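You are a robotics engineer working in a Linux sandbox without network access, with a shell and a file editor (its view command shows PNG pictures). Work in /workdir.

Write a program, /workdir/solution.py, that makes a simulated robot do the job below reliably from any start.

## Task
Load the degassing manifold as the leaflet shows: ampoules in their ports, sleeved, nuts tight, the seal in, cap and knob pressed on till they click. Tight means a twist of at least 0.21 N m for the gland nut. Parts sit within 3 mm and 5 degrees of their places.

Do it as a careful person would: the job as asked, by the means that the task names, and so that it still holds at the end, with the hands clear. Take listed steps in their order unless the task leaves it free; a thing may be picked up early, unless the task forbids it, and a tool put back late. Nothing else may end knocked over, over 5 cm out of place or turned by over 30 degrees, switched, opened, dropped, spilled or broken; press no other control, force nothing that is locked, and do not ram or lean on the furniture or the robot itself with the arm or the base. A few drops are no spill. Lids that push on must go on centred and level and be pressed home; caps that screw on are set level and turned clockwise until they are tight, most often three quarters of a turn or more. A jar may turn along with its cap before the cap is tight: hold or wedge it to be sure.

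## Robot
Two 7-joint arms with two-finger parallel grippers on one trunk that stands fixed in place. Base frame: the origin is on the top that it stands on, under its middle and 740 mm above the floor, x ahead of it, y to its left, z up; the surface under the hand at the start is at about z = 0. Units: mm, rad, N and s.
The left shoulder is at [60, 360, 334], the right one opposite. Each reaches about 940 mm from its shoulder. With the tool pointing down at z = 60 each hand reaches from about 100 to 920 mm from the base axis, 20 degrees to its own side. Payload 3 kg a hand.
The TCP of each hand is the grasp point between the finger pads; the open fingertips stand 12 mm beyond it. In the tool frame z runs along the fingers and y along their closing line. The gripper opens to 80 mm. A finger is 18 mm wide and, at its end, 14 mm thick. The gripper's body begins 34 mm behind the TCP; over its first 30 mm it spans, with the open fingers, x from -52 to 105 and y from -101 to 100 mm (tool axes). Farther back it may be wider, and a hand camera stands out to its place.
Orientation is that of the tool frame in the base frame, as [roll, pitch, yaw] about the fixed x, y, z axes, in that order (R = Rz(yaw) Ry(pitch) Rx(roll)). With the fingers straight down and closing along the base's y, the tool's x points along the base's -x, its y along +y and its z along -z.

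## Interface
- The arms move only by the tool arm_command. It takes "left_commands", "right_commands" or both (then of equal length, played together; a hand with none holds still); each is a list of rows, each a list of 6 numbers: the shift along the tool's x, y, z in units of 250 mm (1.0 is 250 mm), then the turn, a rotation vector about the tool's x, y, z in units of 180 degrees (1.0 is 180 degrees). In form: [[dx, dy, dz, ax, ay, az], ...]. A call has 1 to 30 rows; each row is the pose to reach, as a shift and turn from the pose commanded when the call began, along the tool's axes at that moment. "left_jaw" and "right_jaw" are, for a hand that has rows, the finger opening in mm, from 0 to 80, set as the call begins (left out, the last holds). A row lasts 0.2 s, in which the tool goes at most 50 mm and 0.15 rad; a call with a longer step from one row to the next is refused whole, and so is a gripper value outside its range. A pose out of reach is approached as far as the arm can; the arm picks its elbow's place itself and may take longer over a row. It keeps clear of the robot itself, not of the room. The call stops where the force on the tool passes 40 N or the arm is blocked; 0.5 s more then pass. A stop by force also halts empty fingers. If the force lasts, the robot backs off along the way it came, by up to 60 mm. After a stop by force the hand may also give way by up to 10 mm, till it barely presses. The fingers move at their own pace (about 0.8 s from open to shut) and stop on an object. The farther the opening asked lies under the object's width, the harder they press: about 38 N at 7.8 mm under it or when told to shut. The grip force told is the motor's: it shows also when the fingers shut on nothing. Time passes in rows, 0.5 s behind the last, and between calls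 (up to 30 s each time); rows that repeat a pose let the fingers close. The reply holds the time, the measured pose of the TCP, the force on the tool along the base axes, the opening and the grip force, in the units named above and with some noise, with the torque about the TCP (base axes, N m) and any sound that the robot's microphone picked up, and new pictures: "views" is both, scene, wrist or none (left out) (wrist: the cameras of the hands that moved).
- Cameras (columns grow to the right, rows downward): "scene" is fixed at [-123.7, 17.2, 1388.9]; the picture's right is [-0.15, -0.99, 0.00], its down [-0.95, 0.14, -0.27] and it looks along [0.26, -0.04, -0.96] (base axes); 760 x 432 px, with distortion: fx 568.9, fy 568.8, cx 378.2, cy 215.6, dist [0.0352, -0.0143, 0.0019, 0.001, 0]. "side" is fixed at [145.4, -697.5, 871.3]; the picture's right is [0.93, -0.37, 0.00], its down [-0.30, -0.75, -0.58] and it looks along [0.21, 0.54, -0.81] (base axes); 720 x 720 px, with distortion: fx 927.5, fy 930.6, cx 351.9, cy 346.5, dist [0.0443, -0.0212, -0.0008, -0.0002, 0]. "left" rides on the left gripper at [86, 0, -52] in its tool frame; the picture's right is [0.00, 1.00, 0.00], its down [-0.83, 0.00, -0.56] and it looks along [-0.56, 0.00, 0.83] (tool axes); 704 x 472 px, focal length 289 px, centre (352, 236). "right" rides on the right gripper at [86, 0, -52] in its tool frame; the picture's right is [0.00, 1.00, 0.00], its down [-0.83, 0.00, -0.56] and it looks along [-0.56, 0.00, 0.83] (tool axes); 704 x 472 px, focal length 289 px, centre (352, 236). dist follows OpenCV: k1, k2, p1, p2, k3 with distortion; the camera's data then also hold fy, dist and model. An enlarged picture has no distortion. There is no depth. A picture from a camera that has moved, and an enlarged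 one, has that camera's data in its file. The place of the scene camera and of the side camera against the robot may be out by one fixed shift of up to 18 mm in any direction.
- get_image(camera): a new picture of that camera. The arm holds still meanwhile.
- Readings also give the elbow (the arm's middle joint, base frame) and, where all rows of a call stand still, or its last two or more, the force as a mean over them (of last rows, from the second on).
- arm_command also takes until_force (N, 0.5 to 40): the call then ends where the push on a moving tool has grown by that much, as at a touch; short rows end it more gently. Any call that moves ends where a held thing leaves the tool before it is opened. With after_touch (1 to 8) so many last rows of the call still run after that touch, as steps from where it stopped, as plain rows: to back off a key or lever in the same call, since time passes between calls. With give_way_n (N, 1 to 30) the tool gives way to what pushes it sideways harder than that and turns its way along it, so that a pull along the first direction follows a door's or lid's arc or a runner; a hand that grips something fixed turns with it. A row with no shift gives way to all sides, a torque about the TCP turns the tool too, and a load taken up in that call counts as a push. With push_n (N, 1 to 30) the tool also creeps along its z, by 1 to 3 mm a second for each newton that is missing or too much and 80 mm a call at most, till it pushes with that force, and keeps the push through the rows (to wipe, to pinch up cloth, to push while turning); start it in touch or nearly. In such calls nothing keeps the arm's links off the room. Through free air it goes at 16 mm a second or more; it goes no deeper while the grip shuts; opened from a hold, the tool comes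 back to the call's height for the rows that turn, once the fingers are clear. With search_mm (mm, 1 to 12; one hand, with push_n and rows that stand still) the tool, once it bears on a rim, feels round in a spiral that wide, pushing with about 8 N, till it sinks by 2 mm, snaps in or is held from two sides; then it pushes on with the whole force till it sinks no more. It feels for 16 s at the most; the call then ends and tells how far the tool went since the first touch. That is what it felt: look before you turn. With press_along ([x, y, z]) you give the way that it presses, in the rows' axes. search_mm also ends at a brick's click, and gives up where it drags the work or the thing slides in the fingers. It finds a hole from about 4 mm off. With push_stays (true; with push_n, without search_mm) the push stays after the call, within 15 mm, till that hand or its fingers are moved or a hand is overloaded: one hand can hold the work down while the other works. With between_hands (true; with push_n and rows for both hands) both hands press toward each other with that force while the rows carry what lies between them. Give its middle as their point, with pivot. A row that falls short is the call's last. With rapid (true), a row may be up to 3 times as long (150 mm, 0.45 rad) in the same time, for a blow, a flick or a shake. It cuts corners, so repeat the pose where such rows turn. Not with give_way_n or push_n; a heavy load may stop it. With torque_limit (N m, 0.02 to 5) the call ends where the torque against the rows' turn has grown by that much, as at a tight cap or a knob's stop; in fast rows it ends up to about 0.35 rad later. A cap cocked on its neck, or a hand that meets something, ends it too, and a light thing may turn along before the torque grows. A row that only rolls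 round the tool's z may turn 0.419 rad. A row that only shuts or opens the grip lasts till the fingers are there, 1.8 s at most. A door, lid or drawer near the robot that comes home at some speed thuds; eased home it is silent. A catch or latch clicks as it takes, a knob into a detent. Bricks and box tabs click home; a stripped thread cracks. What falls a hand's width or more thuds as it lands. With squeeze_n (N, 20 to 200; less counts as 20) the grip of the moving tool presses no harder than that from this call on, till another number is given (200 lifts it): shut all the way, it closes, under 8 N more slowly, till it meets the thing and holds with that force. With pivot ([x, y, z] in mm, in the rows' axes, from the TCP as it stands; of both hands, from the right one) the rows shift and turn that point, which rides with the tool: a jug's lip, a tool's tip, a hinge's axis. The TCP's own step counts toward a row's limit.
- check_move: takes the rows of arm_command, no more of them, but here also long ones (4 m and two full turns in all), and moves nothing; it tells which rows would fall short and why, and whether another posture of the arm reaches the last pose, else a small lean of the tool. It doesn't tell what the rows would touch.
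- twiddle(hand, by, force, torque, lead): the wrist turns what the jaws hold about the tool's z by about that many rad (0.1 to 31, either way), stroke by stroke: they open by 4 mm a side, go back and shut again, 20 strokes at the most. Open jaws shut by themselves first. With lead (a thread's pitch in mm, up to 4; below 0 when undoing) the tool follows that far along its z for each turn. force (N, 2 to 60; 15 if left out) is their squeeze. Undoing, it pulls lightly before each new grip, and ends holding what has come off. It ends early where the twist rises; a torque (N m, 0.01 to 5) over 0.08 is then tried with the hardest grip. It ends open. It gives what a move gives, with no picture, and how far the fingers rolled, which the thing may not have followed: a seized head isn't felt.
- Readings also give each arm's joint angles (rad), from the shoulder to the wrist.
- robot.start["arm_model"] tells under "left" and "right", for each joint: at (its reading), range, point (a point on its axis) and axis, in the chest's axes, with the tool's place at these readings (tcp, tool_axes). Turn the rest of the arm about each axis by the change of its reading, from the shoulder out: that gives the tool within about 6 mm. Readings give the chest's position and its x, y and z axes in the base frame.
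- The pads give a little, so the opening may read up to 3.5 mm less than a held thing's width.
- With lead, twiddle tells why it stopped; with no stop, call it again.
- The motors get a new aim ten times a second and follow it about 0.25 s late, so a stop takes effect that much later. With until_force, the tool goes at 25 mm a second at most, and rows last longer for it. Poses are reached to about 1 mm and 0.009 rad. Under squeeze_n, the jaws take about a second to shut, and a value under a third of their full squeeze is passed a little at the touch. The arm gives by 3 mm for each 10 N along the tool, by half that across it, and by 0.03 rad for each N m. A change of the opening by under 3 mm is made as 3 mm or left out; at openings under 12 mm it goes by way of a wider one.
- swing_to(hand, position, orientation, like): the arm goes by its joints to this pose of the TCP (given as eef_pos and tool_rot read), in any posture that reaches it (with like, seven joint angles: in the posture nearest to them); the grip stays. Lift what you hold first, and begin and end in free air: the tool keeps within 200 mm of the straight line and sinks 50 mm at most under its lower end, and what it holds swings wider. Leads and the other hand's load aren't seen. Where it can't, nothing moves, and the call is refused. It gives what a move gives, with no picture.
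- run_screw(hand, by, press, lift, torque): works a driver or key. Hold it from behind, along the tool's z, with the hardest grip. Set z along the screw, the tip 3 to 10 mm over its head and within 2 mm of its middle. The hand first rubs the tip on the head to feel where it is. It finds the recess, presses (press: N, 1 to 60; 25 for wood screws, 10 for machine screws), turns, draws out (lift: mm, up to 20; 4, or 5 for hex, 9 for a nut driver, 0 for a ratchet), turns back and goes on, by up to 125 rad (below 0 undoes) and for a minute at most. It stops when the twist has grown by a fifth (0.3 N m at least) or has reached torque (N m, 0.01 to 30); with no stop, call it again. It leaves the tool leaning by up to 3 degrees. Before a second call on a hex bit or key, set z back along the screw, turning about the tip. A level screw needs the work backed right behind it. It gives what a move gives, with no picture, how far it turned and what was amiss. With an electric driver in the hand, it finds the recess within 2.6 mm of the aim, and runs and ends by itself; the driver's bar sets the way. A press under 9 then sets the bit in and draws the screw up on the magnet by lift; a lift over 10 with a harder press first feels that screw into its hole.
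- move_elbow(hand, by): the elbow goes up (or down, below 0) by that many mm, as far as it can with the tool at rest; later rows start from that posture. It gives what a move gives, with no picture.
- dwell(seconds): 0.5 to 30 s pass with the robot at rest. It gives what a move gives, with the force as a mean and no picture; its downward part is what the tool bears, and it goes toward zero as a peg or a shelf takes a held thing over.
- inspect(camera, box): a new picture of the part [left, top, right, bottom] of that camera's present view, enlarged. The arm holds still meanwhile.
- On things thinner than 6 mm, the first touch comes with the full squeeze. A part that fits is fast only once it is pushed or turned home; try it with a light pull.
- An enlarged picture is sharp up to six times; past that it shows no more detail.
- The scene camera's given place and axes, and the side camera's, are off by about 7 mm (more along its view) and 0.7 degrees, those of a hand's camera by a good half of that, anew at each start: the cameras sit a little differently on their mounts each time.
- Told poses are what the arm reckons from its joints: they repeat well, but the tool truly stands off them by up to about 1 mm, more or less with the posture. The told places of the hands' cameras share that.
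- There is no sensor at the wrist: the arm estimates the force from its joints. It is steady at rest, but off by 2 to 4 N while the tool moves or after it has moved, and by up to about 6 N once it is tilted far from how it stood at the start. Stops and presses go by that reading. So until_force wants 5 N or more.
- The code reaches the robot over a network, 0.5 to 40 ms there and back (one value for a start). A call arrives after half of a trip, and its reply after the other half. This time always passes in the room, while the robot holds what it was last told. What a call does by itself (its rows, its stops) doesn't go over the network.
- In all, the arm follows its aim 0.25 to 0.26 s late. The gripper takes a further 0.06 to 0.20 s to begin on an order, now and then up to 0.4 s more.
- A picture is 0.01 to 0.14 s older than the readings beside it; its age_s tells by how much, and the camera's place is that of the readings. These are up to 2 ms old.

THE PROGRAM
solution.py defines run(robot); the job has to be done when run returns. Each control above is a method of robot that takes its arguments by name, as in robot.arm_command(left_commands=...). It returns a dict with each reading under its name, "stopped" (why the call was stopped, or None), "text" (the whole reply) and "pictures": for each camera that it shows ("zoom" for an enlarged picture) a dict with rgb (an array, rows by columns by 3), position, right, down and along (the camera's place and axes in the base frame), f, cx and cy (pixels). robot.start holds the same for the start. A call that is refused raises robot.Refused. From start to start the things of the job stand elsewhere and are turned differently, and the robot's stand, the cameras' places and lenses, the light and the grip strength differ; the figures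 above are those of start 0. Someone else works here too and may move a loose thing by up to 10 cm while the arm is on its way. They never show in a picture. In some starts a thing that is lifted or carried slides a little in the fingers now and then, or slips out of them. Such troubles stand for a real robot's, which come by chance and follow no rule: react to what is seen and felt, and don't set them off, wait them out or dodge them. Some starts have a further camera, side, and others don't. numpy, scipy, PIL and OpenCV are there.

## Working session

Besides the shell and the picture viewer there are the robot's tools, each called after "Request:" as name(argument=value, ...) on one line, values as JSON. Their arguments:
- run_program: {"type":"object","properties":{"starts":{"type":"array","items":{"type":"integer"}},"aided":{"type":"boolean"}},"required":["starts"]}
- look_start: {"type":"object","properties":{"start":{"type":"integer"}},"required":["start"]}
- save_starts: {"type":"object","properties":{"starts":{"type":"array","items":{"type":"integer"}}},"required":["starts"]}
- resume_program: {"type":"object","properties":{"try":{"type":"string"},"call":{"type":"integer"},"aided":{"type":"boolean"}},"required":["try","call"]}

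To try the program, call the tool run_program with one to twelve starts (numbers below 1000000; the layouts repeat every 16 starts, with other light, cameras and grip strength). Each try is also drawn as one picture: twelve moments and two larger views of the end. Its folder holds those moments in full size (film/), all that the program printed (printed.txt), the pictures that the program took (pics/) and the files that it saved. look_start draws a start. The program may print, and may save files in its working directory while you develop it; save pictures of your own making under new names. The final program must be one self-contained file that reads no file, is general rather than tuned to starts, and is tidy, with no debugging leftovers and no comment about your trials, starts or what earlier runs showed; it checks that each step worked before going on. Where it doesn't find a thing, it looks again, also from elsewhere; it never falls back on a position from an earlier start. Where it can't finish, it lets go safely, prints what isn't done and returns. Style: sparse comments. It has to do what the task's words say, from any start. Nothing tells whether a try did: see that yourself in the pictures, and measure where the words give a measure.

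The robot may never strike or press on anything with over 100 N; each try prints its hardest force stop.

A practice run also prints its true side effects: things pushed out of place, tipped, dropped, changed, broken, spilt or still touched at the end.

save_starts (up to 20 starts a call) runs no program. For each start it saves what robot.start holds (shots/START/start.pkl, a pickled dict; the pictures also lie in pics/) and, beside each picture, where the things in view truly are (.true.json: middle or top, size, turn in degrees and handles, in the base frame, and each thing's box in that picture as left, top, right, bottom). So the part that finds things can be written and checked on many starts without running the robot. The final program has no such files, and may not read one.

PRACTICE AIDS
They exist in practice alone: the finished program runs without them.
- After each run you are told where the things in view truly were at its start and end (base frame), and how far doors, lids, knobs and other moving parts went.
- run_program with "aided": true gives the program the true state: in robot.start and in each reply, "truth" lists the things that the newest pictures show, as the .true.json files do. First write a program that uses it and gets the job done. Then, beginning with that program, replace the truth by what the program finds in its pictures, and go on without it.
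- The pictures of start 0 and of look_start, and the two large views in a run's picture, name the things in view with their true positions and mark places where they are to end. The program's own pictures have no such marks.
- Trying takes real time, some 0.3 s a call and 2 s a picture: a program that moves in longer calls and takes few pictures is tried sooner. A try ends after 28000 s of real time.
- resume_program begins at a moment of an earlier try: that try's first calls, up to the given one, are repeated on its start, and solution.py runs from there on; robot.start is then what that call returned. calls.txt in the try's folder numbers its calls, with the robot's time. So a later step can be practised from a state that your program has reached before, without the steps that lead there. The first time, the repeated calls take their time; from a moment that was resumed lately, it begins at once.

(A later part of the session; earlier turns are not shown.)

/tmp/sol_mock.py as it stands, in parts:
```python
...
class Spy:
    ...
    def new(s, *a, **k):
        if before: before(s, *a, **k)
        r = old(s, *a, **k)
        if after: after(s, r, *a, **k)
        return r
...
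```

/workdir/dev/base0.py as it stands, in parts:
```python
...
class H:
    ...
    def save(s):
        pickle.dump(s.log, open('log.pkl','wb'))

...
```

```bash
cd /workdir && sed -n 995,1312p solution.py
```

```text
class Rig:
    """The robot's moves and pictures, among the things known to stand on the bench."""

    YAWS = np.arange(24) * np.pi / 12
    STEP_SECONDS = 1800

    def __init__(self, robot):
        self.robot, self.time = robot, robot.start["time"]
        self.arms = [Arm(robot.start, side) for side in ("left", "right")]
        self.planner = Planner(self.arms)
        self.bench = Bench(self.planner.trunk_corners)
        self.working = None
        self.shunned = []
        self.lost_at = np.zeros(3)
        self.clicked = self.fallen = False

    def persist(self, action, *arguments, tries=5):
        deadline = self.time + self.STEP_SECONDS
        for attempt in range(tries):
            try:
                self.rise()
                return action(*arguments, attempt)
            except (Mishap, self.robot.Refused) as problem:
                trouble = problem
            if self.time > deadline:
                break
        raise Mishap(trouble)

    def call(self, name, **arguments):
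        reply = getattr(self.robot, name)(**arguments)
        for arm in self.arms:
            arm.read(reply)
        self.time = reply["time"]
        self.clicked |= "snap" in reply["text"]
        return reply

    def look(self, arm, points=None):
        """A picture from the hand, enlarged on the given points."""
        if points is None:
            return View(self.robot.get_image(camera=arm.side)["pictures"][arm.side], arm)
        sample = self.robot.start["pictures"][arm.side]
        size = np.array(np.shape(sample["rgb"])[1::-1])
        tcp, axes = arm.pose
        local = ((points - tcp) @ axes - CAMERA_PLACE - arm.mount[:3]) @ CAMERA_AXES.T
        pixels = np.clip(sample["f"] * local[:, :2] / np.maximum(local[:, 2:], 1) + size / 2, 0, size)
        low, high = pixels.min(0), pixels.max(0)
        half = size / 2 * np.clip(((high - low) / size).max(), 0.2, 1)
        middle = np.clip((low + high) / 2, half, size - half)
        box = [int(round(v)) for v in (*(middle - half), *(middle + half))]
        return View(self.robot.inspect(camera=arm.side, box=box)["pictures"]["zoom"], arm)

    def play(self, arm, rows, end, **options):
        """Runs rows that lead to the pose end, and tells whether the touch that was asked for stopped them."""
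        reply = self.call("arm_command", **{f"{arm.side}_commands": np.array(rows).tolist()}, **options)
        short = "out of reach" in reply["text"]
        guided = any(name in options for name in ("until_force", "torque_limit", "push_n"))
        arm.aim = arm.pose if reply["stopped"] or short or "push_n" in options else end
        self.check_grip(arm, reply)
        if short or (reply["stopped"] and not guided):
            self.shunned.append(arm.q)
            raise Mishap(f"the {arm.side} arm was held up")
        return bool(reply["stopped"])

    def slide(self, arm, position, axes=None, step=30, rest=0, **options):
        start, start_axes = arm.aim
        axes = start_axes if axes is None else axes
        shift, turn = (position - start) @ start_axes, Rotation.from_matrix(start_axes.T @ axes).as_rotvec()
        count = int(np.clip(np.ceil(max(np.linalg.norm(shift) / step, np.linalg.norm(turn) / 0.12)), 1, 30 - rest))
        share = np.minimum(np.arange(1, count + rest + 1) / count, 1)
        return self.play(arm, np.outer(share, np.r_[shift / 250, turn / np.pi]), (position, axes), **options)

    def to_height(self, arm, z, **options):
        return self.slide(arm, np.r_[arm.aim[0][:2], z], **options)

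    def roll(self, arm, angle, step=0.41, rest=0, **options):
        """Turns the tool about its own axis; with the fingers down, a positive angle is clockwise."""
        count = max(1, int(np.ceil(abs(angle) / step)))
        share = np.minimum(np.arange(1, count + rest + 1) / count, 1)
        end = arm.aim[0], arm.aim[1] @ spin(angle * UP)
        return self.play(arm, np.outer(share, [0, 0, 0, 0, 0, angle / np.pi]), end, **options)

    def settle(self, arm, **options):
        self.play(arm, np.zeros((1, 6)), arm.aim, **options)

    def jaws(self, arm, opening, **options):
        arm.held, options[f"{arm.side}_jaw"] = None, float(opening)
        try:
            self.settle(arm, **options)
        except Mishap:
            if not opening:
                raise
            # A force stop also halts the fingers, and the hand must not leave half open.
            self.settle(arm, **options)

    def grip(self, arm, width, squeeze):
        """Shuts the fingers and tells whether they hold something that wide."""
        self.jaws(arm, 0, squeeze_n=squeeze)
        for _ in range(3):
            before = arm.width
            self.settle(arm)
            if abs(arm.width - before) < 0.8:
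                break
        return -3.5 < arm.width - width < 2

    def check_grip(self, arm, reply):
        if arm.held and "left the tool" in reply["text"]:
            self.call("dwell", seconds=1)
        if arm.held and arm.width < arm.held.width(CLOSING) - 5:
            arm.held, self.lost_at, self.fallen = None, arm.pose[0], True
            raise Mishap("the part slipped out of the fingers")

    def outline(self, arm):
        """Points on the hand and on what it holds, with room for that to slide."""
        points = hand_points(arm.width)
        return np.vstack([points, arm.held.hull(), arm.held.hull() + 14 * UP]) if arm.held else points

    def plans(self, arm, corners, axes, opening, spared=(), unusual=False):
        """Plans for straight moves from corner to corner, each given once or for each orientation."""
        corners = [np.broadcast_to(corner, (len(axes), 3)) for corner in corners]
        legs = [np.linspace(a, b, 2 + int(np.linalg.norm(b - a, axis=1).max() / 30))[1:]
                for a, b in zip(corners, corners[1:])]
        path = np.vstack([corners[:1]] + legs)
        plans = self.planner.options(arm, path, axes, opening, self.bench.things(), spared, unusual)
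        return [p for p in plans if all(abs(p.q - q).max() > 0.5 for q in self.shunned)]

    def easiest(self, plans):
        return min(plans, key=lambda plan: plan.cost + (plan.arm is not self.working))

    def travel(self, plan):
        arm, refused = plan.arm, []
        if self.working not in (None, arm):
            self.park()
        self.working = arm
        for _ in range(6):
            try:
                way = self.planner.way(arm, plan.q, self.outline(arm), self.bench.things(), refused)
            except Mishap:
                break
            for q in way:
                if not self.swing(arm, q):
                    leg = np.r_[arm.q, q]
                    shares = (0.6, 0.35, 0.8) if abs(q - arm.q).max() > 0.3 else ()
                    if not any(self.swing(arm, arm.q + share * (q - arm.q)) for share in shares):
                        refused.append(leg)
                    break
            else:
                return
        self.shunned.append(plan.q)
        raise Mishap(f"the {arm.side} arm cannot get there")

    def swing(self, arm, q):
        """Goes to a posture, and tells whether the robot took the order."""
        position, axes = (v[0] for v in arm.forward(q[None]))
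        try:
            reply = self.call("swing_to", hand=arm.side, position=position.tolist(), like=q.tolist(),
                              orientation=Rotation.from_matrix(axes).as_euler("xyz").tolist())
        except self.robot.Refused:
            return False
        arm.aim = arm.pose if reply["stopped"] else (position, axes)
        arm.trail.append(q)
        self.check_grip(arm, reply)
        if reply["stopped"]:
            raise Mishap(f"the {arm.side} arm was held up")
        return True

    def rise(self):
        """Takes the working hand straight up until it is free to travel."""
        arm = self.working
        if arm and self.bench.manifold is not None:
            position, axes = arm.aim
            heights = position + grid([0], [0], np.arange(0, 101, 10))
            room = self.planner.hand_room(heights, axes[None], self.outline(arm), self.bench.things(), TRAVEL)
            if room[0] < -3:
                self.slide(arm, heights[np.minimum(room, 0).argmax()], step=12)

    def park(self):
        if self.working:
            self.travel(self.working.parking)
            self.working = None

    def roll_range(self, arm, opening, spared=()):
        """How far the tool can turn back and on about its axis where it stands."""
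        position, axes = arm.aim
        things = self.bench.things()
        others = [b for b in things if b not in spared]
        least, limits = min(self.planner.arm_room(arm, arm.q[None], things)[0], 0) - 3, []
        for step in (-0.1, 0.1):
            turned = axes @ spin(np.outer(np.arange(1, 56) * step, UP))
            q = arm.q + np.outer(np.arange(1, 56) * step * np.sign(arm.axes[6] @ arm.tool[:, 2]), np.eye(7)[6])
            room = self.planner.hand_room(position[None], turned, hand_points(opening), others, (1, 1))
            free = (room > 0) & (self.planner.arm_room(arm, q, things) > least)
            free &= np.minimum(q[:, 6] - arm.low[6], arm.high[6] - q[:, 6]) > 0.5
            free[:np.argmax(free[:8])] = True
            limits.append(step * np.argmin(np.r_[free, False]))
        return limits


class Lookout(Rig):
    """Finds the things on the bench."""

    def hover(self, arms, positions, axes):
        """Takes a hand to whichever of the poses is easiest, and gives its arm."""
        plans = [plan for arm in arms for plan in self.plans(arm, [positions], axes, arm.width)[:1]]
        if not plans:
            raise Mishap("there is no place to look from")
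        self.travel(self.easiest(plans))
        self.settle(self.working)
        return self.working

    def survey(self):
        for arm in self.arms:
            self.to_height(arm, 410, step=45)
        wide, close, manifolds = self.persist(self.overlook), [], []
        for arm in self.arms[::-1]:
            self.persist(self.calibrate, arm)
            manifolds.append(self.bench.manifold)
            close += self.persist(self.scan, arm)
        for view in wide:
            view.correct(view.arm.mount)
        self.bench.find_fixtures(wide)
        self.bench.manifold = np.mean(manifolds, 0)
        self.bench.refine_fixtures(wide)
        for view in close:
            self.notice(view)
        self.lost_at = self.bench.place(0)
        self.persist(lambda attempt: self.comb(280, False, close))

    def overlook(self, attempt):
        views = []
        for arm in self.arms:
            position = [330 + 50 * attempt, arm.sign * (200 + 80 * (attempt % 2)), 420 + 15 * attempt]
            self.hover([arm], position, tool_axes(np.zeros(1), 0.4))
            picture = self.robot.get_image(camera=arm.side)["pictures"][arm.side]
            arm.cast = colour_cast(picture)
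            views.append(View(picture, arm))
        if not self.bench.find_fixtures(views):
            raise Mishap("the manifold, its rack and its leaflet are not all in sight")
        return views

    def calibrate(self, arm, attempt):
        spots = placed(grid([0, 30], np.linspace(-60, 60, 5) * (1 + attempt % 3), [150]), self.bench.manifold)
        self.hover([arm], np.repeat(spots, 8, 0), tool_axes(np.tile(self.YAWS[::3], 10)))
        self.shunned = [arm.q]
        back, on = self.roll_range(arm, arm.width)
        views = []
        for angle in (back, (on - back) / 2, (on - back) / 2):
            self.roll(arm, angle, rest=2)
            views.append(self.look(arm))
        arm.mount = self.bench.fit_mount(views)
        self.shunned = []

    def scan(self, arm, attempt):
        """Pictures of one side of the bench."""
        x, y, _ = self.bench.manifold
        spots = grid(x + np.array([-20, 20, 60]), y + arm.sign * np.array([100, 170]), [340 + 20 * attempt])
        self.hover([arm], spots, tool_axes(np.zeros(6), 0.35))
        ys = y + arm.sign * np.array([-40, 470])
        return [self.look(arm, grid(xs, ys, [0])) for xs in ((20, x + 30), (x - 30, x + 280))]

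    def notice(self, view, thorough=False):
        if view.arm.held:
            view.hide([view.arm.held.moved(drop * UP).moved(*view.tool).hull() for drop in (0, 7, 14)])
        self.bench.find_parts(view, thorough)

    def gaze(self, spot, height):
        """A picture from over the spot, or from as near to that as a hand can go; None if none can."""
        axes = np.tile(tool_axes(self.YAWS[::2] + np.random.uniform(0, 0.5), 0.4), (6, 1, 1))
        for offset in (20, 70, 130):
            eyes = np.repeat(spot * [1, 1, 0] + ring(offset, height, count=6), 12, 0)
            try:
                return self.look(self.hover(self.arms, eyes - axes @ CAMERA_PLACE, axes))
            except Mishap:
                self.rise()

    def comb(self, height, thorough, views=()):
        """Looks at what the views leave unseen, from where a part was last known outward, until none is missing."""
        spots, scale = grid(*self.bench.extent(20), [12]), 175 / height
        spots = spots[gap(self.bench.fixtures()[1:] + self.planner.trunk, spots[:, None] - 9 * UP) > 9]
        spots = spots[apart(spots, self.lost_at).argsort()]
        for view in views:
            spots = spots[~self.bench.in_sight(view, spots, scale)]
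        while len(spots) and self.bench.missing():
            distance = apart(spots, spots[0])
            view = self.gaze(spots[distance < height - 140].mean(0), height)
            spots = spots[distance > (45 if view else 110)]
            if view:
                known = [p.prism for p in self.bench.loose]
                self.notice(view, thorough)
                spots = spots[~self.bench.in_sight(view, spots, scale)]
                for part in [p for p in self.bench.loose if not p.upright and gap(known, p.middle[None]) > 0]:
                    self.look_again(part)

    def check_perches(self, reach):
        """Looks on top of the manifold and the rack, that far round where a part was last known."""
        for spot in sorted(self.bench.perches(), key=lambda spot: apart(spot, self.lost_at)):
            view = self.bench.missing() and apart(spot, self.lost_at) < reach and self.gaze(spot, 210)
            if view:
                view.hide([p.hull() for p in self.bench.on_manifold() + self.bench.loose])
                self.bench.examine(view, spot, self.bench.missing())

    def search(self):
        for stage, (height, reach) in enumerate([(280, 60), (215, 1000), (250, 0), (200, 1000)]):
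            if self.bench.missing():
                self.comb(height, self.fallen or stage > 0)
                self.check_perches(reach)
        if self.bench.missing():
            raise Impasse("it cannot find the " + " or the ".join(name for name, _ in self.bench.missing()))
        self.fallen = False

    def look_again(self, part):
        """Takes a closer look at a part, and forgets it if it is not there."""
        view = self.gaze(part.middle, 190)
        if view:
            self.bench.identify(view, part)
        elif part in self.bench.loose:
            self.bench.loose.remove(part)
```

Request:
run_program(starts=[512,513,514,515,516,517,518,519,520,521,522,523])

```text
start 512: the program ran to its end; ended at 758 s after 555 calls; force stops 7, the hardest at 40 N; side effects: none; picture: runs/061_start512/film.png
truly, at the start (base frame, mm): green banded ampoule middle [406.0, -71.0, 32.0], turned -90.0 degrees; seal sleeve middle [399.0, 142.0, 6.0], turned 104.0 degrees; red banded ampoule middle [406.0, 13.0, 32.0], turned -90.0 degrees; seal sleeve middle [222.0, 292.0, 6.0], turned -76.0 degrees; yellow banded ampoule middle [406.0, -113.0, 32.0], turned -90.0 degrees; seal sleeve middle [135.0, 35.0, 6.0], turned 140.0 degrees; blue banded ampoule middle [406.0, -29.0, 32.0], turned -90.0 degrees; seal sleeve middle [189.0, 58.0, 6.0], turned -50.0 degrees; port seal middle [415.0, 210.0, 6.0], turned 34.0 degrees; gland nut middle [428.0, -276.0, 12.0], turned -55.0 degrees; gland nut middle [392.0, -481.0, 12.0], turned 8.0 degrees; gland nut middle [217.0, -303.0, 12.0], turned -93.0 degrees; gland nut middle [396.0, -214.0, 12.0], turned -5.0 degrees; port cap middle [536.0, 238.0, 10.0], turned -112.0 degrees; vent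 knob middle [187.0, -143.0, 9.0], turned 158.0 degrees; manifold leaflet middle [570.0, -43.0, 133.0], turned -91.0 degrees
truly, at the end (base frame, mm): green banded ampoule middle [285.0, 45.0, 70.0], turned -60.0 degrees; seal sleeve middle [285.0, 46.0, 60.0], turned 72.0 degrees; red banded ampoule middle [285.0, -16.0, 70.0], turned -120.0 degrees; seal sleeve middle [285.0, -16.0, 60.0], turned -78.0 degrees; yellow banded ampoule middle [285.0, -78.0, 70.0], turned -120.0 degrees; seal sleeve middle [285.0, -140.0, 60.0], turned 153.0 degrees; blue banded ampoule middle [285.0, -141.0, 70.0], turned -120.0 degrees; seal sleeve middle [285.0, -78.0, 60.0], turned -65.0 degrees; port seal middle [285.0, 108.0, 60.0], turned 33.0 degrees; gland nut middle [285.0, -16.0, 58.0], turned -91.0 degrees; gland nut middle [284.0, -140.0, 58.0], turned 69.0 degrees; gland nut middle [284.0, -78.0, 58.0], turned -102.0 degrees; gland nut middle [285.0, 46.0, 58.0], turned -26.0 degrees; port cap middle [285.0, 108.0, 59.0], turned -112.0 degrees; vent knob middle [284.0, -202.0, 63.0], turned 128.0 degrees

start 513: the program ran to its end; ended at 781 s after 557 calls; force stops 1, the hardest at 40 N; side effects: none; picture: runs/061_start513/film.png
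truly, at the start (base frame, mm): green banded ampoule middle [406.0, 129.0, 32.0], turned -90.0 degrees; seal sleeve middle [445.0, 337.0, 6.0], turned 94.0 degrees; red banded ampoule middle [406.0, 213.0, 32.0], turned -90.0 degrees; seal sleeve middle [191.0, 179.0, 6.0], turned 37.0 degrees; yellow banded ampoule middle [406.0, 87.0, 32.0], turned -90.0 degrees; seal sleeve middle [257.0, 406.0, 6.0], turned 113.0 degrees; blue banded ampoule middle [406.0, 171.0, 32.0], turned -90.0 degrees; seal sleeve middle [386.0, 421.0, 6.0], turned -60.0 degrees; port seal middle [384.0, 495.0, 6.0], turned -179.0 degrees; gland nut middle [326.0, -238.0, 12.0], turned -34.0 degrees; gland nut middle [101.0, 159.0, 12.0], turned -157.0 degrees; gland nut middle [204.0, -115.0, 12.0], turned -146.0 degrees; gland nut middle [446.0, 72.0, 12.0], turned -6.0 degrees; port cap middle [218.0, 523.0, 10.0], turned -4.0 degrees; vent knob middle [292.0, -117.0, 9.0], turned -93.0 degrees; manifold leaflet middle [580.0, 150.0, 133.0], turned -90.0 degrees
truly, at the end (base frame, mm): green banded ampoule middle [286.0, 244.0, 70.0], turned -60.0 degrees; seal sleeve middle [285.0, 120.0, 60.0], turned 138.0 degrees; red banded ampoule middle [286.0, 182.0, 70.0], turned -60.0 degrees; seal sleeve middle [286.0, 182.0, 60.0], turned 6.0 degrees; yellow banded ampoule middle [286.0, 119.0, 70.0], turned -75.0 degrees; seal sleeve middle [286.0, 244.0, 60.0], turned -180.0 degrees; blue banded ampoule middle [286.0, 57.0, 70.0], turned -90.0 degrees; seal sleeve middle [285.0, 58.0, 60.0], turned -136.0 degrees; port seal middle [286.0, 306.0, 60.0], turned 113.0 degrees; gland nut middle [285.0, 119.0, 58.0], turned -79.0 degrees; gland nut middle [286.0, 181.0, 58.0], turned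 173.0 degrees; gland nut middle [285.0, 57.0, 58.0], turned -116.0 degrees; gland nut middle [286.0, 243.0, 58.0], turned 23.0 degrees; port cap middle [286.0, 305.0, 59.0], turned -94.0 degrees; vent knob middle [285.0, -5.0, 63.0], turned -78.0 degrees

start 514: the program ran to its end; ended at 906 s after 630 calls; force stops 0; side effects: none; picture: runs/061_start514/film.png
truly, at the start (base frame, mm): green banded ampoule middle [356.0, 129.0, 32.0], turned -90.0 degrees; seal sleeve middle [361.0, 470.0, 6.0], turned 78.0 degrees; red banded ampoule middle [356.0, 213.0, 32.0], turned -90.0 degrees; seal sleeve middle [135.0, 233.0, 6.0], turned 130.0 degrees; yellow banded ampoule middle [356.0, 87.0, 32.0], turned -90.0 degrees; blue banded ampoule middle [356.0, 171.0, 32.0], turned -90.0 degrees; seal sleeve middle [57.0, 231.0, 6.0], turned 71.0 degrees; port seal middle [152.0, 437.0, 6.0], turned 121.0 degrees; gland nut middle [450.0, -29.0, 12.0], turned -126.0 degrees; gland nut middle [80.0, 35.0, 12.0], turned 97.0 degrees; gland nut middle [372.0, -188.0, 12.0], turned -119.0 degrees; gland nut middle [199.0, -109.0, 12.0], turned -2.0 degrees; port cap middle [230.0, 418.0, 10.0], turned -135.0 degrees; vent knob middle [59.0, 98.0, 9.0], turned 68.0 degrees; manifold leaflet middle [493.0, 247.0, 133.0], turned -91.0 degrees; ring binder middle [491.0, 750.0, 159.0], turned -90.0 degrees
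truly, at the end (base frame, mm): green banded ampoule middle [236.0, 243.0, 70.0], turned -62.0 degrees; seal sleeve middle [236.0, 56.0, 60.0], turned 33.0 degrees; red banded ampoule middle [236.0, 181.0, 70.0], turned -45.0 degrees; seal sleeve middle [236.0, 181.0, 60.0], turned -104.0 degrees; yellow banded ampoule middle [236.0, 119.0, 70.0], turned -60.0 degrees; blue banded ampoule middle [236.0, 57.0, 70.0], turned -60.0 degrees; seal sleeve middle [236.0, 119.0, 60.0], turned 122.0 degrees; port seal middle [237.0, 305.0, 60.0], turned -102.0 degrees; gland nut middle [236.0, 243.0, 58.0], turned -113.0 degrees; gland nut middle [236.0, 119.0, 58.0], turned 113.0 degrees; gland nut middle [236.0, 181.0, 58.0], turned -50.0 degrees; gland nut middle [235.0, 57.0, 58.0], turned 14.0 degrees; port cap middle [236.0, 305.0, 59.0], turned -83.0 degrees; vent knob middle [235.0, -5.0, 63.0], turned 29.0 degrees

start 515: the program ran to its end; ended at 696 s after 502 calls; force stops 0; side effects: none; picture: runs/061_start515/film.png
truly, at the start (base frame, mm): green banded ampoule middle [456.0, -21.0, 32.0], turned -90.0 degrees; seal sleeve middle [253.0, 252.0, 6.0], turned 124.0 degrees; red banded ampoule middle [456.0, 63.0, 32.0], turned -90.0 degrees; seal sleeve middle [523.0, 264.0, 6.0], turned -138.0 degrees; yellow banded ampoule middle [456.0, -63.0, 32.0], turned -90.0 degrees; seal sleeve middle [171.0, -35.0, 6.0], turned 100.0 degrees; blue banded ampoule middle [456.0, 21.0, 32.0], turned -90.0 degrees; seal sleeve middle [234.0, 387.0, 6.0], turned 77.0 degrees; port seal middle [344.0, 289.0, 6.0], turned -172.0 degrees; gland nut middle [191.0, -155.0, 12.0], turned -37.0 degrees; gland nut middle [429.0, -193.0,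 12.0], turned 25.0 degrees; gland nut middle [246.0, -322.0, 12.0], turned -71.0 degrees; gland nut middle [455.0, -253.0, 12.0], turned -22.0 degrees; port cap middle [494.0, -110.0, 10.0], turned 153.0 degrees; vent knob middle [348.0, -332.0, 9.0], turned -160.0 degrees; manifold leaflet middle [630.0, 0.0, 133.0], turned -90.0 degrees
truly, at the end (base frame, mm): green banded ampoule middle [336.0, 94.0, 70.0], turned -90.0 degrees; seal sleeve middle [336.0, 95.0, 60.0], turned 123.0 degrees; red banded ampoule middle [336.0, 32.0, 70.0], turned -105.0 degrees; seal sleeve middle [336.0, 33.0, 60.0], turned -94.0 degrees; yellow banded ampoule middle [336.0, -30.0, 70.0], turned -90.0 degrees; seal sleeve middle [336.0, -92.0, 60.0], turned 130.0 degrees; blue banded ampoule middle [336.0, -92.0, 70.0], turned -105.0 degrees; seal sleeve middle [336.0, -30.0, 60.0], turned 105.0 degrees; port seal middle [336.0, 156.0, 60.0], turned -172.0 degrees; gland nut middle [335.0, -92.0, 58.0], turned -27.0 degrees; gland nut middle [335.0, 32.0, 58.0], turned 56.0 degrees; gland nut middle [335.0, -30.0, 58.0], turned -84.0 degrees; gland nut middle [336.0, 94.0, 58.0], turned -70.0 degrees; port cap middle [336.0, 156.0, 59.0], turned -147.0 degrees; vent knob middle [335.0, -154.0, 63.0], turned -144.0 degrees

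start 516: the program ran to its end; ended at 749 s after 552 calls; force stops 2, the hardest at 40 N; side effects: none; picture: runs/061_start516/film.png
truly, at the start (base frame, mm): green banded ampoule middle [456.0, -21.0, 32.0], turned -90.0 degrees; seal sleeve middle [205.0, -4.0, 6.0], turned -144.0 degrees; red banded ampoule middle [456.0, 63.0, 32.0], turned -90.0 degrees; seal sleeve middle [449.0, 374.0, 6.0], turned -94.0 degrees; yellow banded ampoule middle [456.0, -63.0, 32.0], turned -90.0 degrees; seal sleeve middle [370.0, 381.0, 6.0], turned -37.0 degrees; blue banded ampoule middle [456.0, 21.0, 32.0], turned -90.0 degrees; seal sleeve middle [256.0, 311.0, 6.0], turned 21.0 degrees; port seal middle [289.0, 387.0, 6.0], turned 9.0 degrees; gland nut middle [421.0, -278.0, 12.0], turned 176.0 degrees; gland nut middle [496.0, -90.0, 12.0], turned 94.0 degrees; gland nut middle [284.0, -298.0, 12.0], turned -179.0 degrees; gland nut middle [303.0, -429.0, 12.0], turned -165.0 degrees; port cap middle [150.0, 85.0, 10.0], turned 163.0 degrees; vent knob middle [213.0, -303.0, 9.0], turned 145.0 degrees; manifold leaflet middle [630.0, 0.0, 133.0], turned -90.0 degrees
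truly, at the end (base frame, mm): green banded ampoule middle [336.0, 94.0, 70.0], turned -75.0 degrees; seal sleeve middle [336.0, -30.0, 60.0], turned -145.0 degrees; red banded ampoule middle [336.0, 31.0, 70.0], turned -76.0 degrees; seal sleeve middle [335.0, -92.0, 60.0], turned -155.0 degrees; yellow banded ampoule middle [336.0, -30.0, 70.0], turned -90.0 degrees; seal sleeve middle [336.0, 32.0, 60.0], turned -82.0 degrees; blue banded ampoule middle [336.0, -92.0, 70.0], turned -105.0 degrees; seal sleeve middle [336.0, 94.0, 60.0], turned -9.0 degrees; port seal middle [336.0, 156.0, 60.0], turned -3.0 degrees; gland nut middle [335.0, 32.0, 58.0], turned 127.0 degrees; gland nut middle [335.0, -30.0, 58.0], turned 30.0 degrees; gland nut middle [335.0, 94.0, 58.0], turned -125.0 degrees; gland nut middle [335.0, -92.0, 58.0], turned 133.0 degrees; port cap middle [336.0, 156.0, 59.0], turned 117.0 degrees; vent knob middle [335.0, -154.0, 63.0], turned -125.0 degrees

start 517: the program ran to its end; ended at 685 s after 526 calls; force stops 0; side effects: none; picture: runs/061_start517/film.png
truly, at the start (base frame, mm): green banded ampoule middle [456.0, 129.0, 32.0], turned -90.0 degrees; seal sleeve middle [168.0, 158.0, 6.0], turned 159.0 degrees; red banded ampoule middle [456.0, 213.0, 32.0], turned -90.0 degrees; seal sleeve middle [429.0, 483.0, 6.0], turned 5.0 degrees; yellow banded ampoule middle [456.0, 87.0, 32.0], turned -90.0 degrees; seal sleeve middle [238.0, 261.0, 6.0], turned 138.0 degrees; blue banded ampoule middle [456.0, 171.0, 32.0], turned -90.0 degrees; seal sleeve middle [483.0, 321.0, 6.0], turned 20.0 degrees; port seal middle [216.0, 481.0, 6.0], turned -79.0 degrees; gland nut middle [466.0, -8.0, 12.0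], turned 133.0 degrees; gland nut middle [310.0, -139.0, 12.0], turned -97.0 degrees; gland nut middle [410.0, -173.0, 12.0], turned 136.0 degrees; gland nut middle [208.0, -150.0, 12.0], turned 176.0 degrees; port cap middle [431.0, 372.0, 10.0], turned 78.0 degrees; vent knob middle [501.0, -100.0, 9.0], turned 72.0 degrees; manifold leaflet middle [630.0, 150.0, 133.0], turned -90.0 degrees
truly, at the end (base frame, mm): green banded ampoule middle [336.0, 243.0, 70.0], turned -75.0 degrees; seal sleeve middle [336.0, 181.0, 60.0], turned 158.0 degrees; red banded ampoule middle [336.0, 181.0, 70.0], turned -90.0 degrees; seal sleeve middle [336.0, 57.0, 60.0], turned -88.0 degrees; yellow banded ampoule middle [336.0, 118.0, 70.0], turned -75.0 degrees; seal sleeve middle [336.0, 243.0, 60.0], turned 122.0 degrees; blue banded ampoule middle [336.0, 56.0, 70.0], turned -90.0 degrees; seal sleeve middle [336.0, 118.0, 60.0], turned -26.0 degrees; port seal middle [337.0, 304.0, 60.0], turned -112.0 degrees; gland nut middle [336.0, 242.0, 58.0], turned 177.0 degrees; gland nut middle [336.0, 118.0, 58.0], turned -64.0 degrees; gland nut middle [336.0, 180.0, 58.0], turned -178.0 degrees; gland nut middle [335.0, 56.0, 58.0], turned -170.0 degrees; port cap middle [336.0, 304.0, 59.0], turned -5.0 degrees; vent knob middle [335.0, -6.0, 63.0], turned 87.0 degrees

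start 518: the program ran to its end; ended at 662 s after 506 calls; force stops 3, the hardest at 40 N; side effects: none; picture: runs/061_start518/film.png
truly, at the start (base frame, mm): green banded ampoule middle [456.0, -121.0, 32.0], turned -90.0 degrees; seal sleeve middle [490.0, -86.0, 6.0], turned 106.0 degrees; red banded ampoule middle [456.0, -37.0, 32.0], turned -90.0 degrees; seal sleeve middle [270.0, 261.0, 6.0], turned -17.0 degrees; yellow banded ampoule middle [456.0, -163.0, 32.0], turned -90.0 degrees; seal sleeve middle [495.0, -7.0, 6.0], turned 60.0 degrees; blue banded ampoule middle [456.0, -79.0, 32.0], turned -90.0 degrees; seal sleeve middle [195.0, -53.0, 6.0], turned 100.0 degrees; port seal middle [468.0, 73.0, 6.0], turned -46.0 degrees; gland nut middle [240.0, -114.0, 12.0], turned 65.0 degrees; gland nut middle [482.0, -324.0, 12.0], turned -4.0 degrees; gland nut middle [421.0, -200.0, 12.0], turned -91.0 degrees; gland nut middle [181.0, -231.0, 12.0], turned -79.0 degrees; port cap middle [463.0, 293.0, 10.0], turned 82.0 degrees; vent knob middle [219.0, -420.0, 9.0], turned 125.0 degrees; manifold leaflet middle [630.0, -112.0, 133.0], turned -90.0 degrees
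truly, at the end (base frame, mm): green banded ampoule middle [336.0, -7.0, 70.0], turned -61.0 degrees; seal sleeve middle [335.0, -7.0, 60.0], turned 60.0 degrees; red banded ampoule middle [334.0, -69.0, 70.0], turned -91.0 degrees; seal sleeve middle [332.0, -192.0, 60.0], turned -94.0 degrees; yellow banded ampoule middle [333.0, -131.0, 70.0], turned -91.0 degrees; seal sleeve middle [334.0, -69.0, 60.0], turned 14.0 degrees; blue banded ampoule middle [332.0, -192.0, 70.0], turned -106.0 degrees; seal sleeve middle [333.0, -131.0, 60.0], turned 130.0 degrees; port seal middle [337.0, 56.0, 60.0], turned -61.0 degrees; gland nut middle [333.0, -130.0, 58.0], turned 48.0 degrees; gland nut middle [331.0, -192.0, 58.0], turned -13.0 degrees; gland nut middle [334.0, -68.0, 58.0], turned -77.0 degrees; gland nut middle [335.0, -6.0, 58.0], turned -103.0 degrees; port cap middle [336.0, 56.0, 59.0], turned 82.0 degrees; vent knob middle [330.0, -254.0, 63.0], turned 105.0 degrees

start 519: the program ran to its end; ended at 820 s after 599 calls; force stops 0; side effects: none; picture: runs/061_start519/film.png
truly, at the start (base frame, mm): green banded ampoule middle [456.0, -221.0, 32.0], turned -90.0 degrees; seal sleeve middle [474.0, 115.0, 6.0], turned 21.0 degrees; red banded ampoule middle [456.0, -137.0, 32.0], turned -90.0 degrees; seal sleeve middle [177.0, 104.0, 6.0], turned 142.0 degrees; yellow banded ampoule middle [456.0, -263.0, 32.0], turned -90.0 degrees; seal sleeve middle [549.0, 48.0, 6.0], turned 2.0 degrees; blue banded ampoule middle [456.0, -179.0, 32.0], turned -90.0 degrees; seal sleeve middle [137.0, -134.0, 6.0], turned -122.0 degrees; port seal middle [364.0, 100.0, 6.0], turned 20.0 degrees; gland nut middle [453.0, -361.0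, 12.0], turned 151.0 degrees; gland nut middle [154.0, -484.0, 12.0], turned 31.0 degrees; gland nut middle [309.0, -475.0, 12.0], turned -77.0 degrees; gland nut middle [208.0, -254.0, 12.0], turned 103.0 degrees; port cap middle [203.0, -79.0, 10.0], turned 162.0 degrees; vent knob middle [287.0, -540.0, 9.0], turned -168.0 degrees; manifold leaflet middle [626.0, -253.0, 133.0], turned -90.0 degrees
truly, at the end (base frame, mm): green banded ampoule middle [336.0, -107.0, 70.0], turned -105.0 degrees; seal sleeve middle [336.0, -169.0, 60.0], turned -26.0 degrees; red banded ampoule middle [336.0, -169.0, 70.0], turned -105.0 degrees; seal sleeve middle [336.0, -293.0, 60.0], turned 66.0 degrees; yellow banded ampoule middle [336.0, -231.0, 70.0], turned -90.0 degrees; seal sleeve middle [337.0, -107.0, 60.0], turned -58.0 degrees; blue banded ampoule middle [336.0, -293.0, 70.0], turned -105.0 degrees; seal sleeve middle [336.0, -231.0, 60.0], turned -109.0 degrees; port seal middle [336.0, -45.0, 60.0], turned -11.0 degrees; gland nut middle [336.0, -231.0, 58.0], turned 161.0 degrees; gland nut middle [336.0, -293.0, 58.0], turned -23.0 degrees; gland nut middle [336.0, -169.0, 58.0], turned -35.0 degrees; gland nut middle [336.0, -107.0, 58.0], turned 103.0 degrees; port cap middle [336.0, -45.0, 59.0], turned 162.0 degrees; vent knob middle [335.0, -355.0, 63.0], turned -11.0 degrees

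start 520: the program ran to its end; ended at 837 s after 582 calls; force stops 4, the hardest at 40 N; side effects: none; picture: runs/061_start520/film.png
truly, at the start (base frame, mm): green banded ampoule middle [456.0, -21.0, 32.0], turned -90.0 degrees; seal sleeve middle [421.0, 93.0, 6.0], turned -155.0 degrees; red banded ampoule middle [456.0, 63.0, 32.0], turned -90.0 degrees; seal sleeve middle [154.0, 239.0, 6.0], turned 47.0 degrees; yellow banded ampoule middle [456.0, -63.0, 32.0], turned -90.0 degrees; seal sleeve middle [330.0, 325.0, 6.0], turned 149.0 degrees; blue banded ampoule middle [456.0, 21.0, 32.0], turned -90.0 degrees; seal sleeve middle [286.0, 387.0, 6.0], turned -23.0 degrees; port seal middle [170.0, 377.0, 6.0], turned -176.0 degrees; gland nut middle [492.0, -219.0, 12.0], turned -156.0 degrees; gland nut middle [181.0, -134.0, 12.0], turned -88.0 degrees; gland nut middle [168.0, -38.0, 12.0], turned -65.0 degrees; gland nut middle [307.0, -343.0, 12.0], turned 178.0 degrees; port cap middle [210.0, 93.0, 10.0], turned -147.0 degrees; vent knob middle [459.0, -300.0, 9.0], turned 172.0 degrees; manifold leaflet middle [613.0, 84.0, 133.0], turned -94.0 degrees
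truly, at the end (base frame, mm): green banded ampoule middle [336.0, 94.0, 70.0], turned -62.0 degrees; seal sleeve middle [335.0, -30.0, 60.0], turned 162.0 degrees; red banded ampoule middle [336.0, 32.0, 70.0], turned -61.0 degrees; seal sleeve middle [335.0, 32.0, 60.0], turned 15.0 degrees; yellow banded ampoule middle [336.0, -30.0, 70.0], turned -61.0 degrees; seal sleeve middle [336.0, 94.0, 60.0], turned 133.0 degrees; blue banded ampoule middle [335.0, -92.0, 70.0], turned -120.0 degrees; seal sleeve middle [335.0, -92.0, 60.0], turned -115.0 degrees; port seal middle [335.0, 156.0, 60.0], turned -17.0 degrees; gland nut middle [335.0, 94.0, 58.0], turned -117.0 degrees; gland nut middle [335.0, -30.0, 58.0], turned -88.0 degrees; gland nut middle [335.0, -92.0, 58.0], turned -21.0 degrees; gland nut middle [335.0, 32.0, 58.0], turned 140.0 degrees; port cap middle [336.0, 156.0, 59.0], turned -177.0 degrees; vent knob middle [334.0, -154.0, 63.0], turned 172.0 degrees

start 521: the program ran to its end; ended at 853 s after 623 calls; force stops 0; side effects: none; picture: runs/061_start521/film.png
truly, at the start (base frame, mm): green banded ampoule middle [406.0, 229.0, 32.0], turned -90.0 degrees; seal sleeve middle [403.0, 409.0, 6.0], turned 139.0 degrees; red banded ampoule middle [406.0, 313.0, 32.0], turned -90.0 degrees; seal sleeve middle [392.0, 503.0, 6.0], turned 101.0 degrees; yellow banded ampoule middle [406.0, 187.0, 32.0], turned -90.0 degrees; seal sleeve middle [274.0, 518.0, 6.0], turned -146.0 degrees; blue banded ampoule middle [406.0, 271.0, 32.0], turned -90.0 degrees; seal sleeve middle [471.0, 558.0, 6.0], turned 30.0 degrees; port seal middle [259.0, 596.0, 6.0], turned 83.0 degrees; gland nut middle [242.0, -36.0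, 12.0], turned 6.0 degrees; gland nut middle [327.0, -118.0, 12.0], turned 29.0 degrees; gland nut middle [393.0, -20.0, 12.0], turned -163.0 degrees; gland nut middle [149.0, -7.0, 12.0], turned -12.0 degrees; port cap middle [111.0, 246.0, 10.0], turned -121.0 degrees; vent knob middle [418.0, 101.0, 9.0], turned 46.0 degrees; manifold leaflet middle [571.0, 230.0, 133.0], turned -93.0 degrees
truly, at the end (base frame, mm): green banded ampoule middle [287.0, 342.0, 70.0], turned -75.0 degrees; seal sleeve middle [285.0, 217.0, 60.0], turned 88.0 degrees; red banded ampoule middle [286.0, 280.0, 70.0], turned -90.0 degrees; seal sleeve middle [286.0, 155.0, 60.0], turned 48.0 degrees; yellow banded ampoule middle [286.0, 218.0, 70.0], turned -90.0 degrees; blue banded ampoule middle [286.0, 156.0, 70.0], turned -90.0 degrees; seal sleeve middle [286.0, 279.0, 60.0], turned -11.0 degrees; gland nut middle [286.0, 279.0, 58.0], turned 10.0 degrees; gland nut middle [286.0, 155.0, 58.0], turned 43.0 degrees; gland nut middle [286.0, 341.0, 58.0], turned -146.0 degrees; gland nut middle [286.0, 217.0, 58.0], turned -23.0 degrees; port cap middle [287.0, 403.0, 59.0], turned 96.0 degrees; vent knob middle [285.0, 93.0, 63.0], turned 121.0 degrees

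start 522: the program ran to its end; ended at 964 s after 701 calls; force stops 0; side effects: none; picture: runs/061_start522/film.png
truly, at the start (base frame, mm): green banded ampoule middle [356.0, 179.0, 32.0], turned -90.0 degrees; seal sleeve middle [97.0, 222.0, 6.0], turned 103.0 degrees; red banded ampoule middle [356.0, 263.0, 32.0], turned -90.0 degrees; seal sleeve middle [357.0, 529.0, 6.0], turned 45.0 degrees; yellow banded ampoule middle [356.0, 137.0, 32.0], turned -90.0 degrees; seal sleeve middle [410.0, 415.0, 6.0], turned -24.0 degrees; blue banded ampoule middle [356.0, 221.0, 32.0], turned -90.0 degrees; seal sleeve middle [129.0, 264.0, 6.0], turned -39.0 degrees; gland nut middle [33.0, -153.0, 12.0], turned -130.0 degrees; gland nut middle [346.0, -84.0, 12.0], turned -67.0 degrees; gland nut middle [186.0, -193.0, 12.0], turned -111.0 degrees; gland nut middle [233.0, -100.0, 12.0], turned 61.0 degrees; port cap middle [419.0, 561.0, 10.0], turned -22.0 degrees; vent knob middle [127.0, 139.0, 9.0], turned -38.0 degrees; manifold leaflet middle [517.0, 115.0, 133.0], turned -94.0 degrees; ring binder middle [491.0, 800.0, 159.0], turned -90.0 degrees
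truly, at the end (base frame, mm): green banded ampoule middle [236.0, 292.0, 70.0], turned -75.0 degrees; seal sleeve middle [236.0, 230.0, 60.0], turned -175.0 degrees; red banded ampoule middle [235.0, 230.0, 70.0], turned -75.0 degrees; seal sleeve middle [235.0, 168.0, 60.0], turned -18.0 degrees; yellow banded ampoule middle [235.0, 169.0, 70.0], turned -90.0 degrees; seal sleeve middle [235.0, 106.0, 60.0], turned -25.0 degrees; blue banded ampoule middle [235.0, 107.0, 70.0], turned -90.0 degrees; seal sleeve middle [236.0, 292.0, 60.0], turned 63.0 degrees; gland nut middle [236.0, 292.0, 58.0], turned 134.0 degrees; gland nut middle [235.0, 230.0, 58.0], turned -7.0 degrees; gland nut middle [235.0, 168.0, 58.0], turned -23.0 degrees; gland nut middle [235.0, 106.0, 58.0], turned 48.0 degrees; port cap middle [236.0, 354.0, 59.0], turned 55.0 degrees; vent knob middle [234.0, 44.0, 63.0], turned -53.0 degrees

start 523: the program ran to its end; ended at 762 s after 573 calls; force stops 0; side effects: none; picture: runs/061_start523/film.png
truly, at the start (base frame, mm): green banded ampoule middle [456.0, -21.0, 32.0], turned -90.0 degrees; seal sleeve middle [149.0, 163.0, 6.0], turned 148.0 degrees; red banded ampoule middle [456.0, 63.0, 32.0], turned -90.0 degrees; seal sleeve middle [250.0, 151.0, 6.0], turned -32.0 degrees; yellow banded ampoule middle [456.0, -63.0, 32.0], turned -90.0 degrees; seal sleeve middle [434.0, 186.0, 6.0], turned 126.0 degrees; blue banded ampoule middle [456.0, 21.0, 32.0], turned -90.0 degrees; seal sleeve middle [290.0, 283.0, 6.0], turned -124.0 degrees; port seal middle [228.0, 68.0, 6.0], turned 76.0 degrees; gland nut middle [322.0, -251.0, 12.0], turned -166.0 degrees; gland nut middle [231.0, -146.0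, 12.0], turned -58.0 degrees; gland nut middle [218.0, -227.0, 12.0], turned 111.0 degrees; gland nut middle [425.0, -233.0, 12.0], turned -148.0 degrees; port cap middle [426.0, 370.0, 10.0], turned -168.0 degrees; vent knob middle [397.0, -420.0, 9.0], turned 133.0 degrees; lab stand middle [616.0, -580.0, 250.0], turned -90.0 degrees
truly, at the end (base frame, mm): green banded ampoule middle [335.0, 94.0, 70.0], turned -60.0 degrees; seal sleeve middle [335.0, 32.0, 60.0], turned 148.0 degrees; red banded ampoule middle [335.0, 32.0, 70.0], turned -60.0 degrees; seal sleeve middle [335.0, -30.0, 60.0], turned -62.0 degrees; yellow banded ampoule middle [335.0, -30.0, 70.0], turned -60.0 degrees; seal sleeve middle [335.0, -92.0, 60.0], turned 144.0 degrees; blue banded ampoule middle [335.0, -92.0, 70.0], turned -120.0 degrees; seal sleeve middle [335.0, 94.0, 60.0], turned -140.0 degrees; port seal middle [335.0, 155.0, 60.0], turned 47.0 degrees; gland nut middle [335.0, 32.0, 58.0], turned 174.0 degrees; gland nut middle [335.0, -30.0, 58.0], turned 1.0 degrees; gland nut middle [335.0, -92.0, 58.0], turned 151.0 degrees; gland nut middle [335.0, 94.0, 58.0], turned -93.0 degrees; port cap middle [335.0, 156.0, 59.0], turned -169.0 degrees; vent knob middle [334.0, -154.0, 63.0], turned -152.0 degrees
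```

```bash
cd /workdir; for s in 512 513 514 515 516 517 518 519 520 521 522 523; do echo "== $s $(wc -c < runs/061_start$s/printed.txt)"; done; cmp solution.py /tmp/solution_060.py && cmp solution.py runs/061_start523/solution.py && echo identical
python3 - <<'E'
from PIL import Image, ImageDraw
import glob,os
W,H=210,150
rows=[]
for s in (514,521,522):
    fs=sorted(glob.glob(f"runs/061_start{s}/pics/*_zoom.png"))[-38:]
    rows.append((s,fs))
o=Image.new("RGB",(W*10,H*12))
for r,(s,fs) in enumerate(rows):
    for i,f in enumerate(fs):
        im=Image.open(f).convert("RGB"); im.thumbnail((W,H))
        ImageDraw.Draw(im).text((3,3),f"{s} {os.path.basename(f)[:3]}",fill=(255,255,0))
        o.paste(im,((i%10)*W,(r*4+i//10)*H))
o.save("tmp/o.png")
E
```

```text
== 512 0
== 513 0
== 514 0
== 515 0
== 516 0
== 517 0
== 518 0
== 519 0
== 520 0
== 521 0
== 522 0
== 523 0
identical
```

View /workdir/tmp/o.png

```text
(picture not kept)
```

View /workdir/runs/061_start518/film.png

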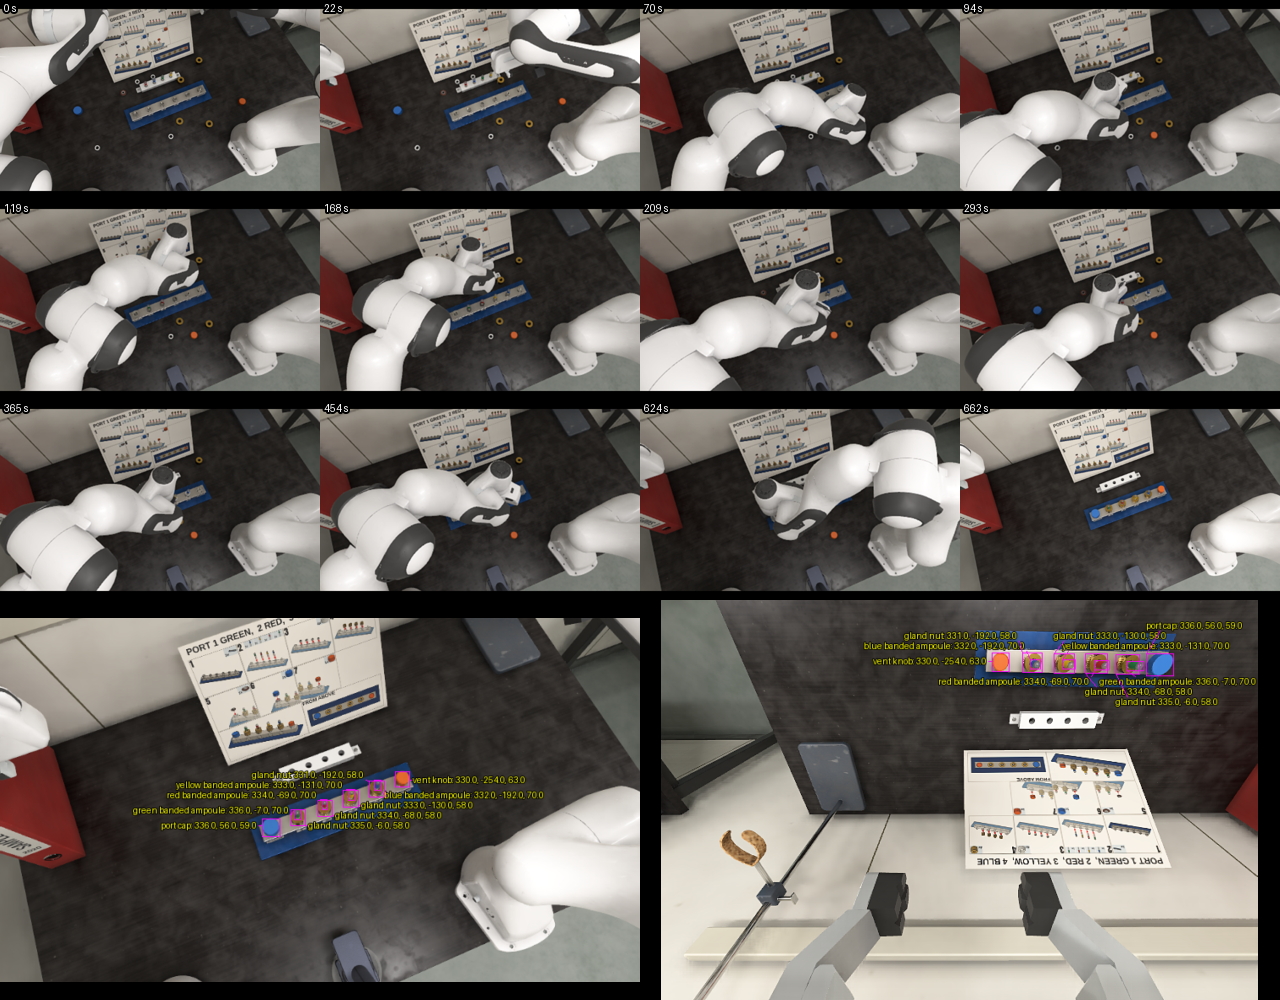

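```bash
cd /workdir && head -5 runs/061_start518/calls.txt; for d in runs/060_start5* runs/061_start5*; do echo "$d dwell=$(grep -c dwell $d/calls.txt) zoom=$(ls $d/pics/*_zoom.png | wc -l) pics=$(ls $d/pics/*.png | wc -l) $(cut -d' ' -f4- $d/calls.txt | sort | uniq -c | tr -s ' ' | tr '\n' ';')"; done
```

```text
1 1.0 s arm_command
2 2.1 s arm_command
3 3.7 s swing_to
4 4.4 s arm_command
5 4.5 s get_image
runs/060_start500 dwell=0 zoom=34 pics=67  404 arm_command; 29 get_image; 34 inspect; 74 swing_to;
runs/060_start501 dwell=0 zoom=34 pics=65  388 arm_command; 27 get_image; 34 inspect; 71 swing_to;
runs/060_start502 dwell=0 zoom=34 pics=67  403 arm_command; 29 get_image; 34 inspect; 72 swing_to;
runs/060_start503 dwell=0 zoom=35 pics=75  444 arm_command; 36 get_image; 35 inspect; 90 swing_to;
runs/060_start504 dwell=0 zoom=34 pics=67  388 arm_command; 29 get_image; 34 inspect; 73 swing_to;
runs/060_start505 dwell=0 zoom=34 pics=74  433 arm_command; 36 get_image; 34 inspect; 99 swing_to;
runs/060_start506 dwell=0 zoom=34 pics=83  518 arm_command; 45 get_image; 34 inspect; 121 swing_to;
runs/060_start507 dwell=0 zoom=34 pics=61  374 arm_command; 23 get_image; 34 inspect; 67 swing_to;
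runs/060_start508 dwell=0 zoom=34 pics=70  414 arm_command; 32 get_image; 34 inspect; 83 swing_to;
runs/060_start509 dwell=0 zoom=34 pics=63  371 arm_command; 25 get_image; 34 inspect; 67 swing_to;
runs/060_start510 dwell=0 zoom=35 pics=75  440 arm_command; 36 get_image; 35 inspect; 89 swing_to;
runs/060_start511 dwell=0 zoom=34 pics=67  405 arm_command; 29 get_image; 34 inspect; 72 swing_to;
runs/061_start512 dwell=0 zoom=34 pics=67  419 arm_command; 29 get_image; 34 inspect; 73 swing_to;
runs/061_start513 dwell=0 zoom=34 pics=69  412 arm_command; 31 get_image; 34 inspect; 80 swing_to;
runs/061_start514 dwell=1 zoom=34 pics=77  454 arm_command; 1 dwell; 39 get_image; 34 inspect; 102 swing_to;
runs/061_start515 dwell=0 zoom=34 pics=63  375 arm_command; 25 get_image; 34 inspect; 68 swing_to;
runs/061_start516 dwell=0 zoom=34 pics=67  415 arm_command; 29 get_image; 34 inspect; 74 swing_to;
runs/061_start517 dwell=0 zoom=35 pics=67  390 arm_command; 28 get_image; 35 inspect; 73 swing_to;
runs/061_start518 dwell=0 zoom=34 pics=64  379 arm_command; 26 get_image; 34 inspect; 67 swing_to;
runs/061_start519 dwell=0 zoom=34 pics=74  439 arm_command; 36 get_image; 34 inspect; 90 swing_to;
runs/061_start520 dwell=0 zoom=34 pics=79  394 arm_command; 41 get_image; 34 inspect; 112 swing_to;
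runs/061_start521 dwell=0 zoom=34 pics=73  451 arm_command; 35 get_image; 34 inspect; 95 swing_to;
runs/061_start522 dwell=0 zoom=34 pics=81  499 arm_command; 43 get_image; 34 inspect; 119 swing_to;
runs/061_start523 dwell=2 zoom=34 pics=74  413 arm_command; 2 dwell; 36 get_image; 34 inspect; 88 swing_to;
```

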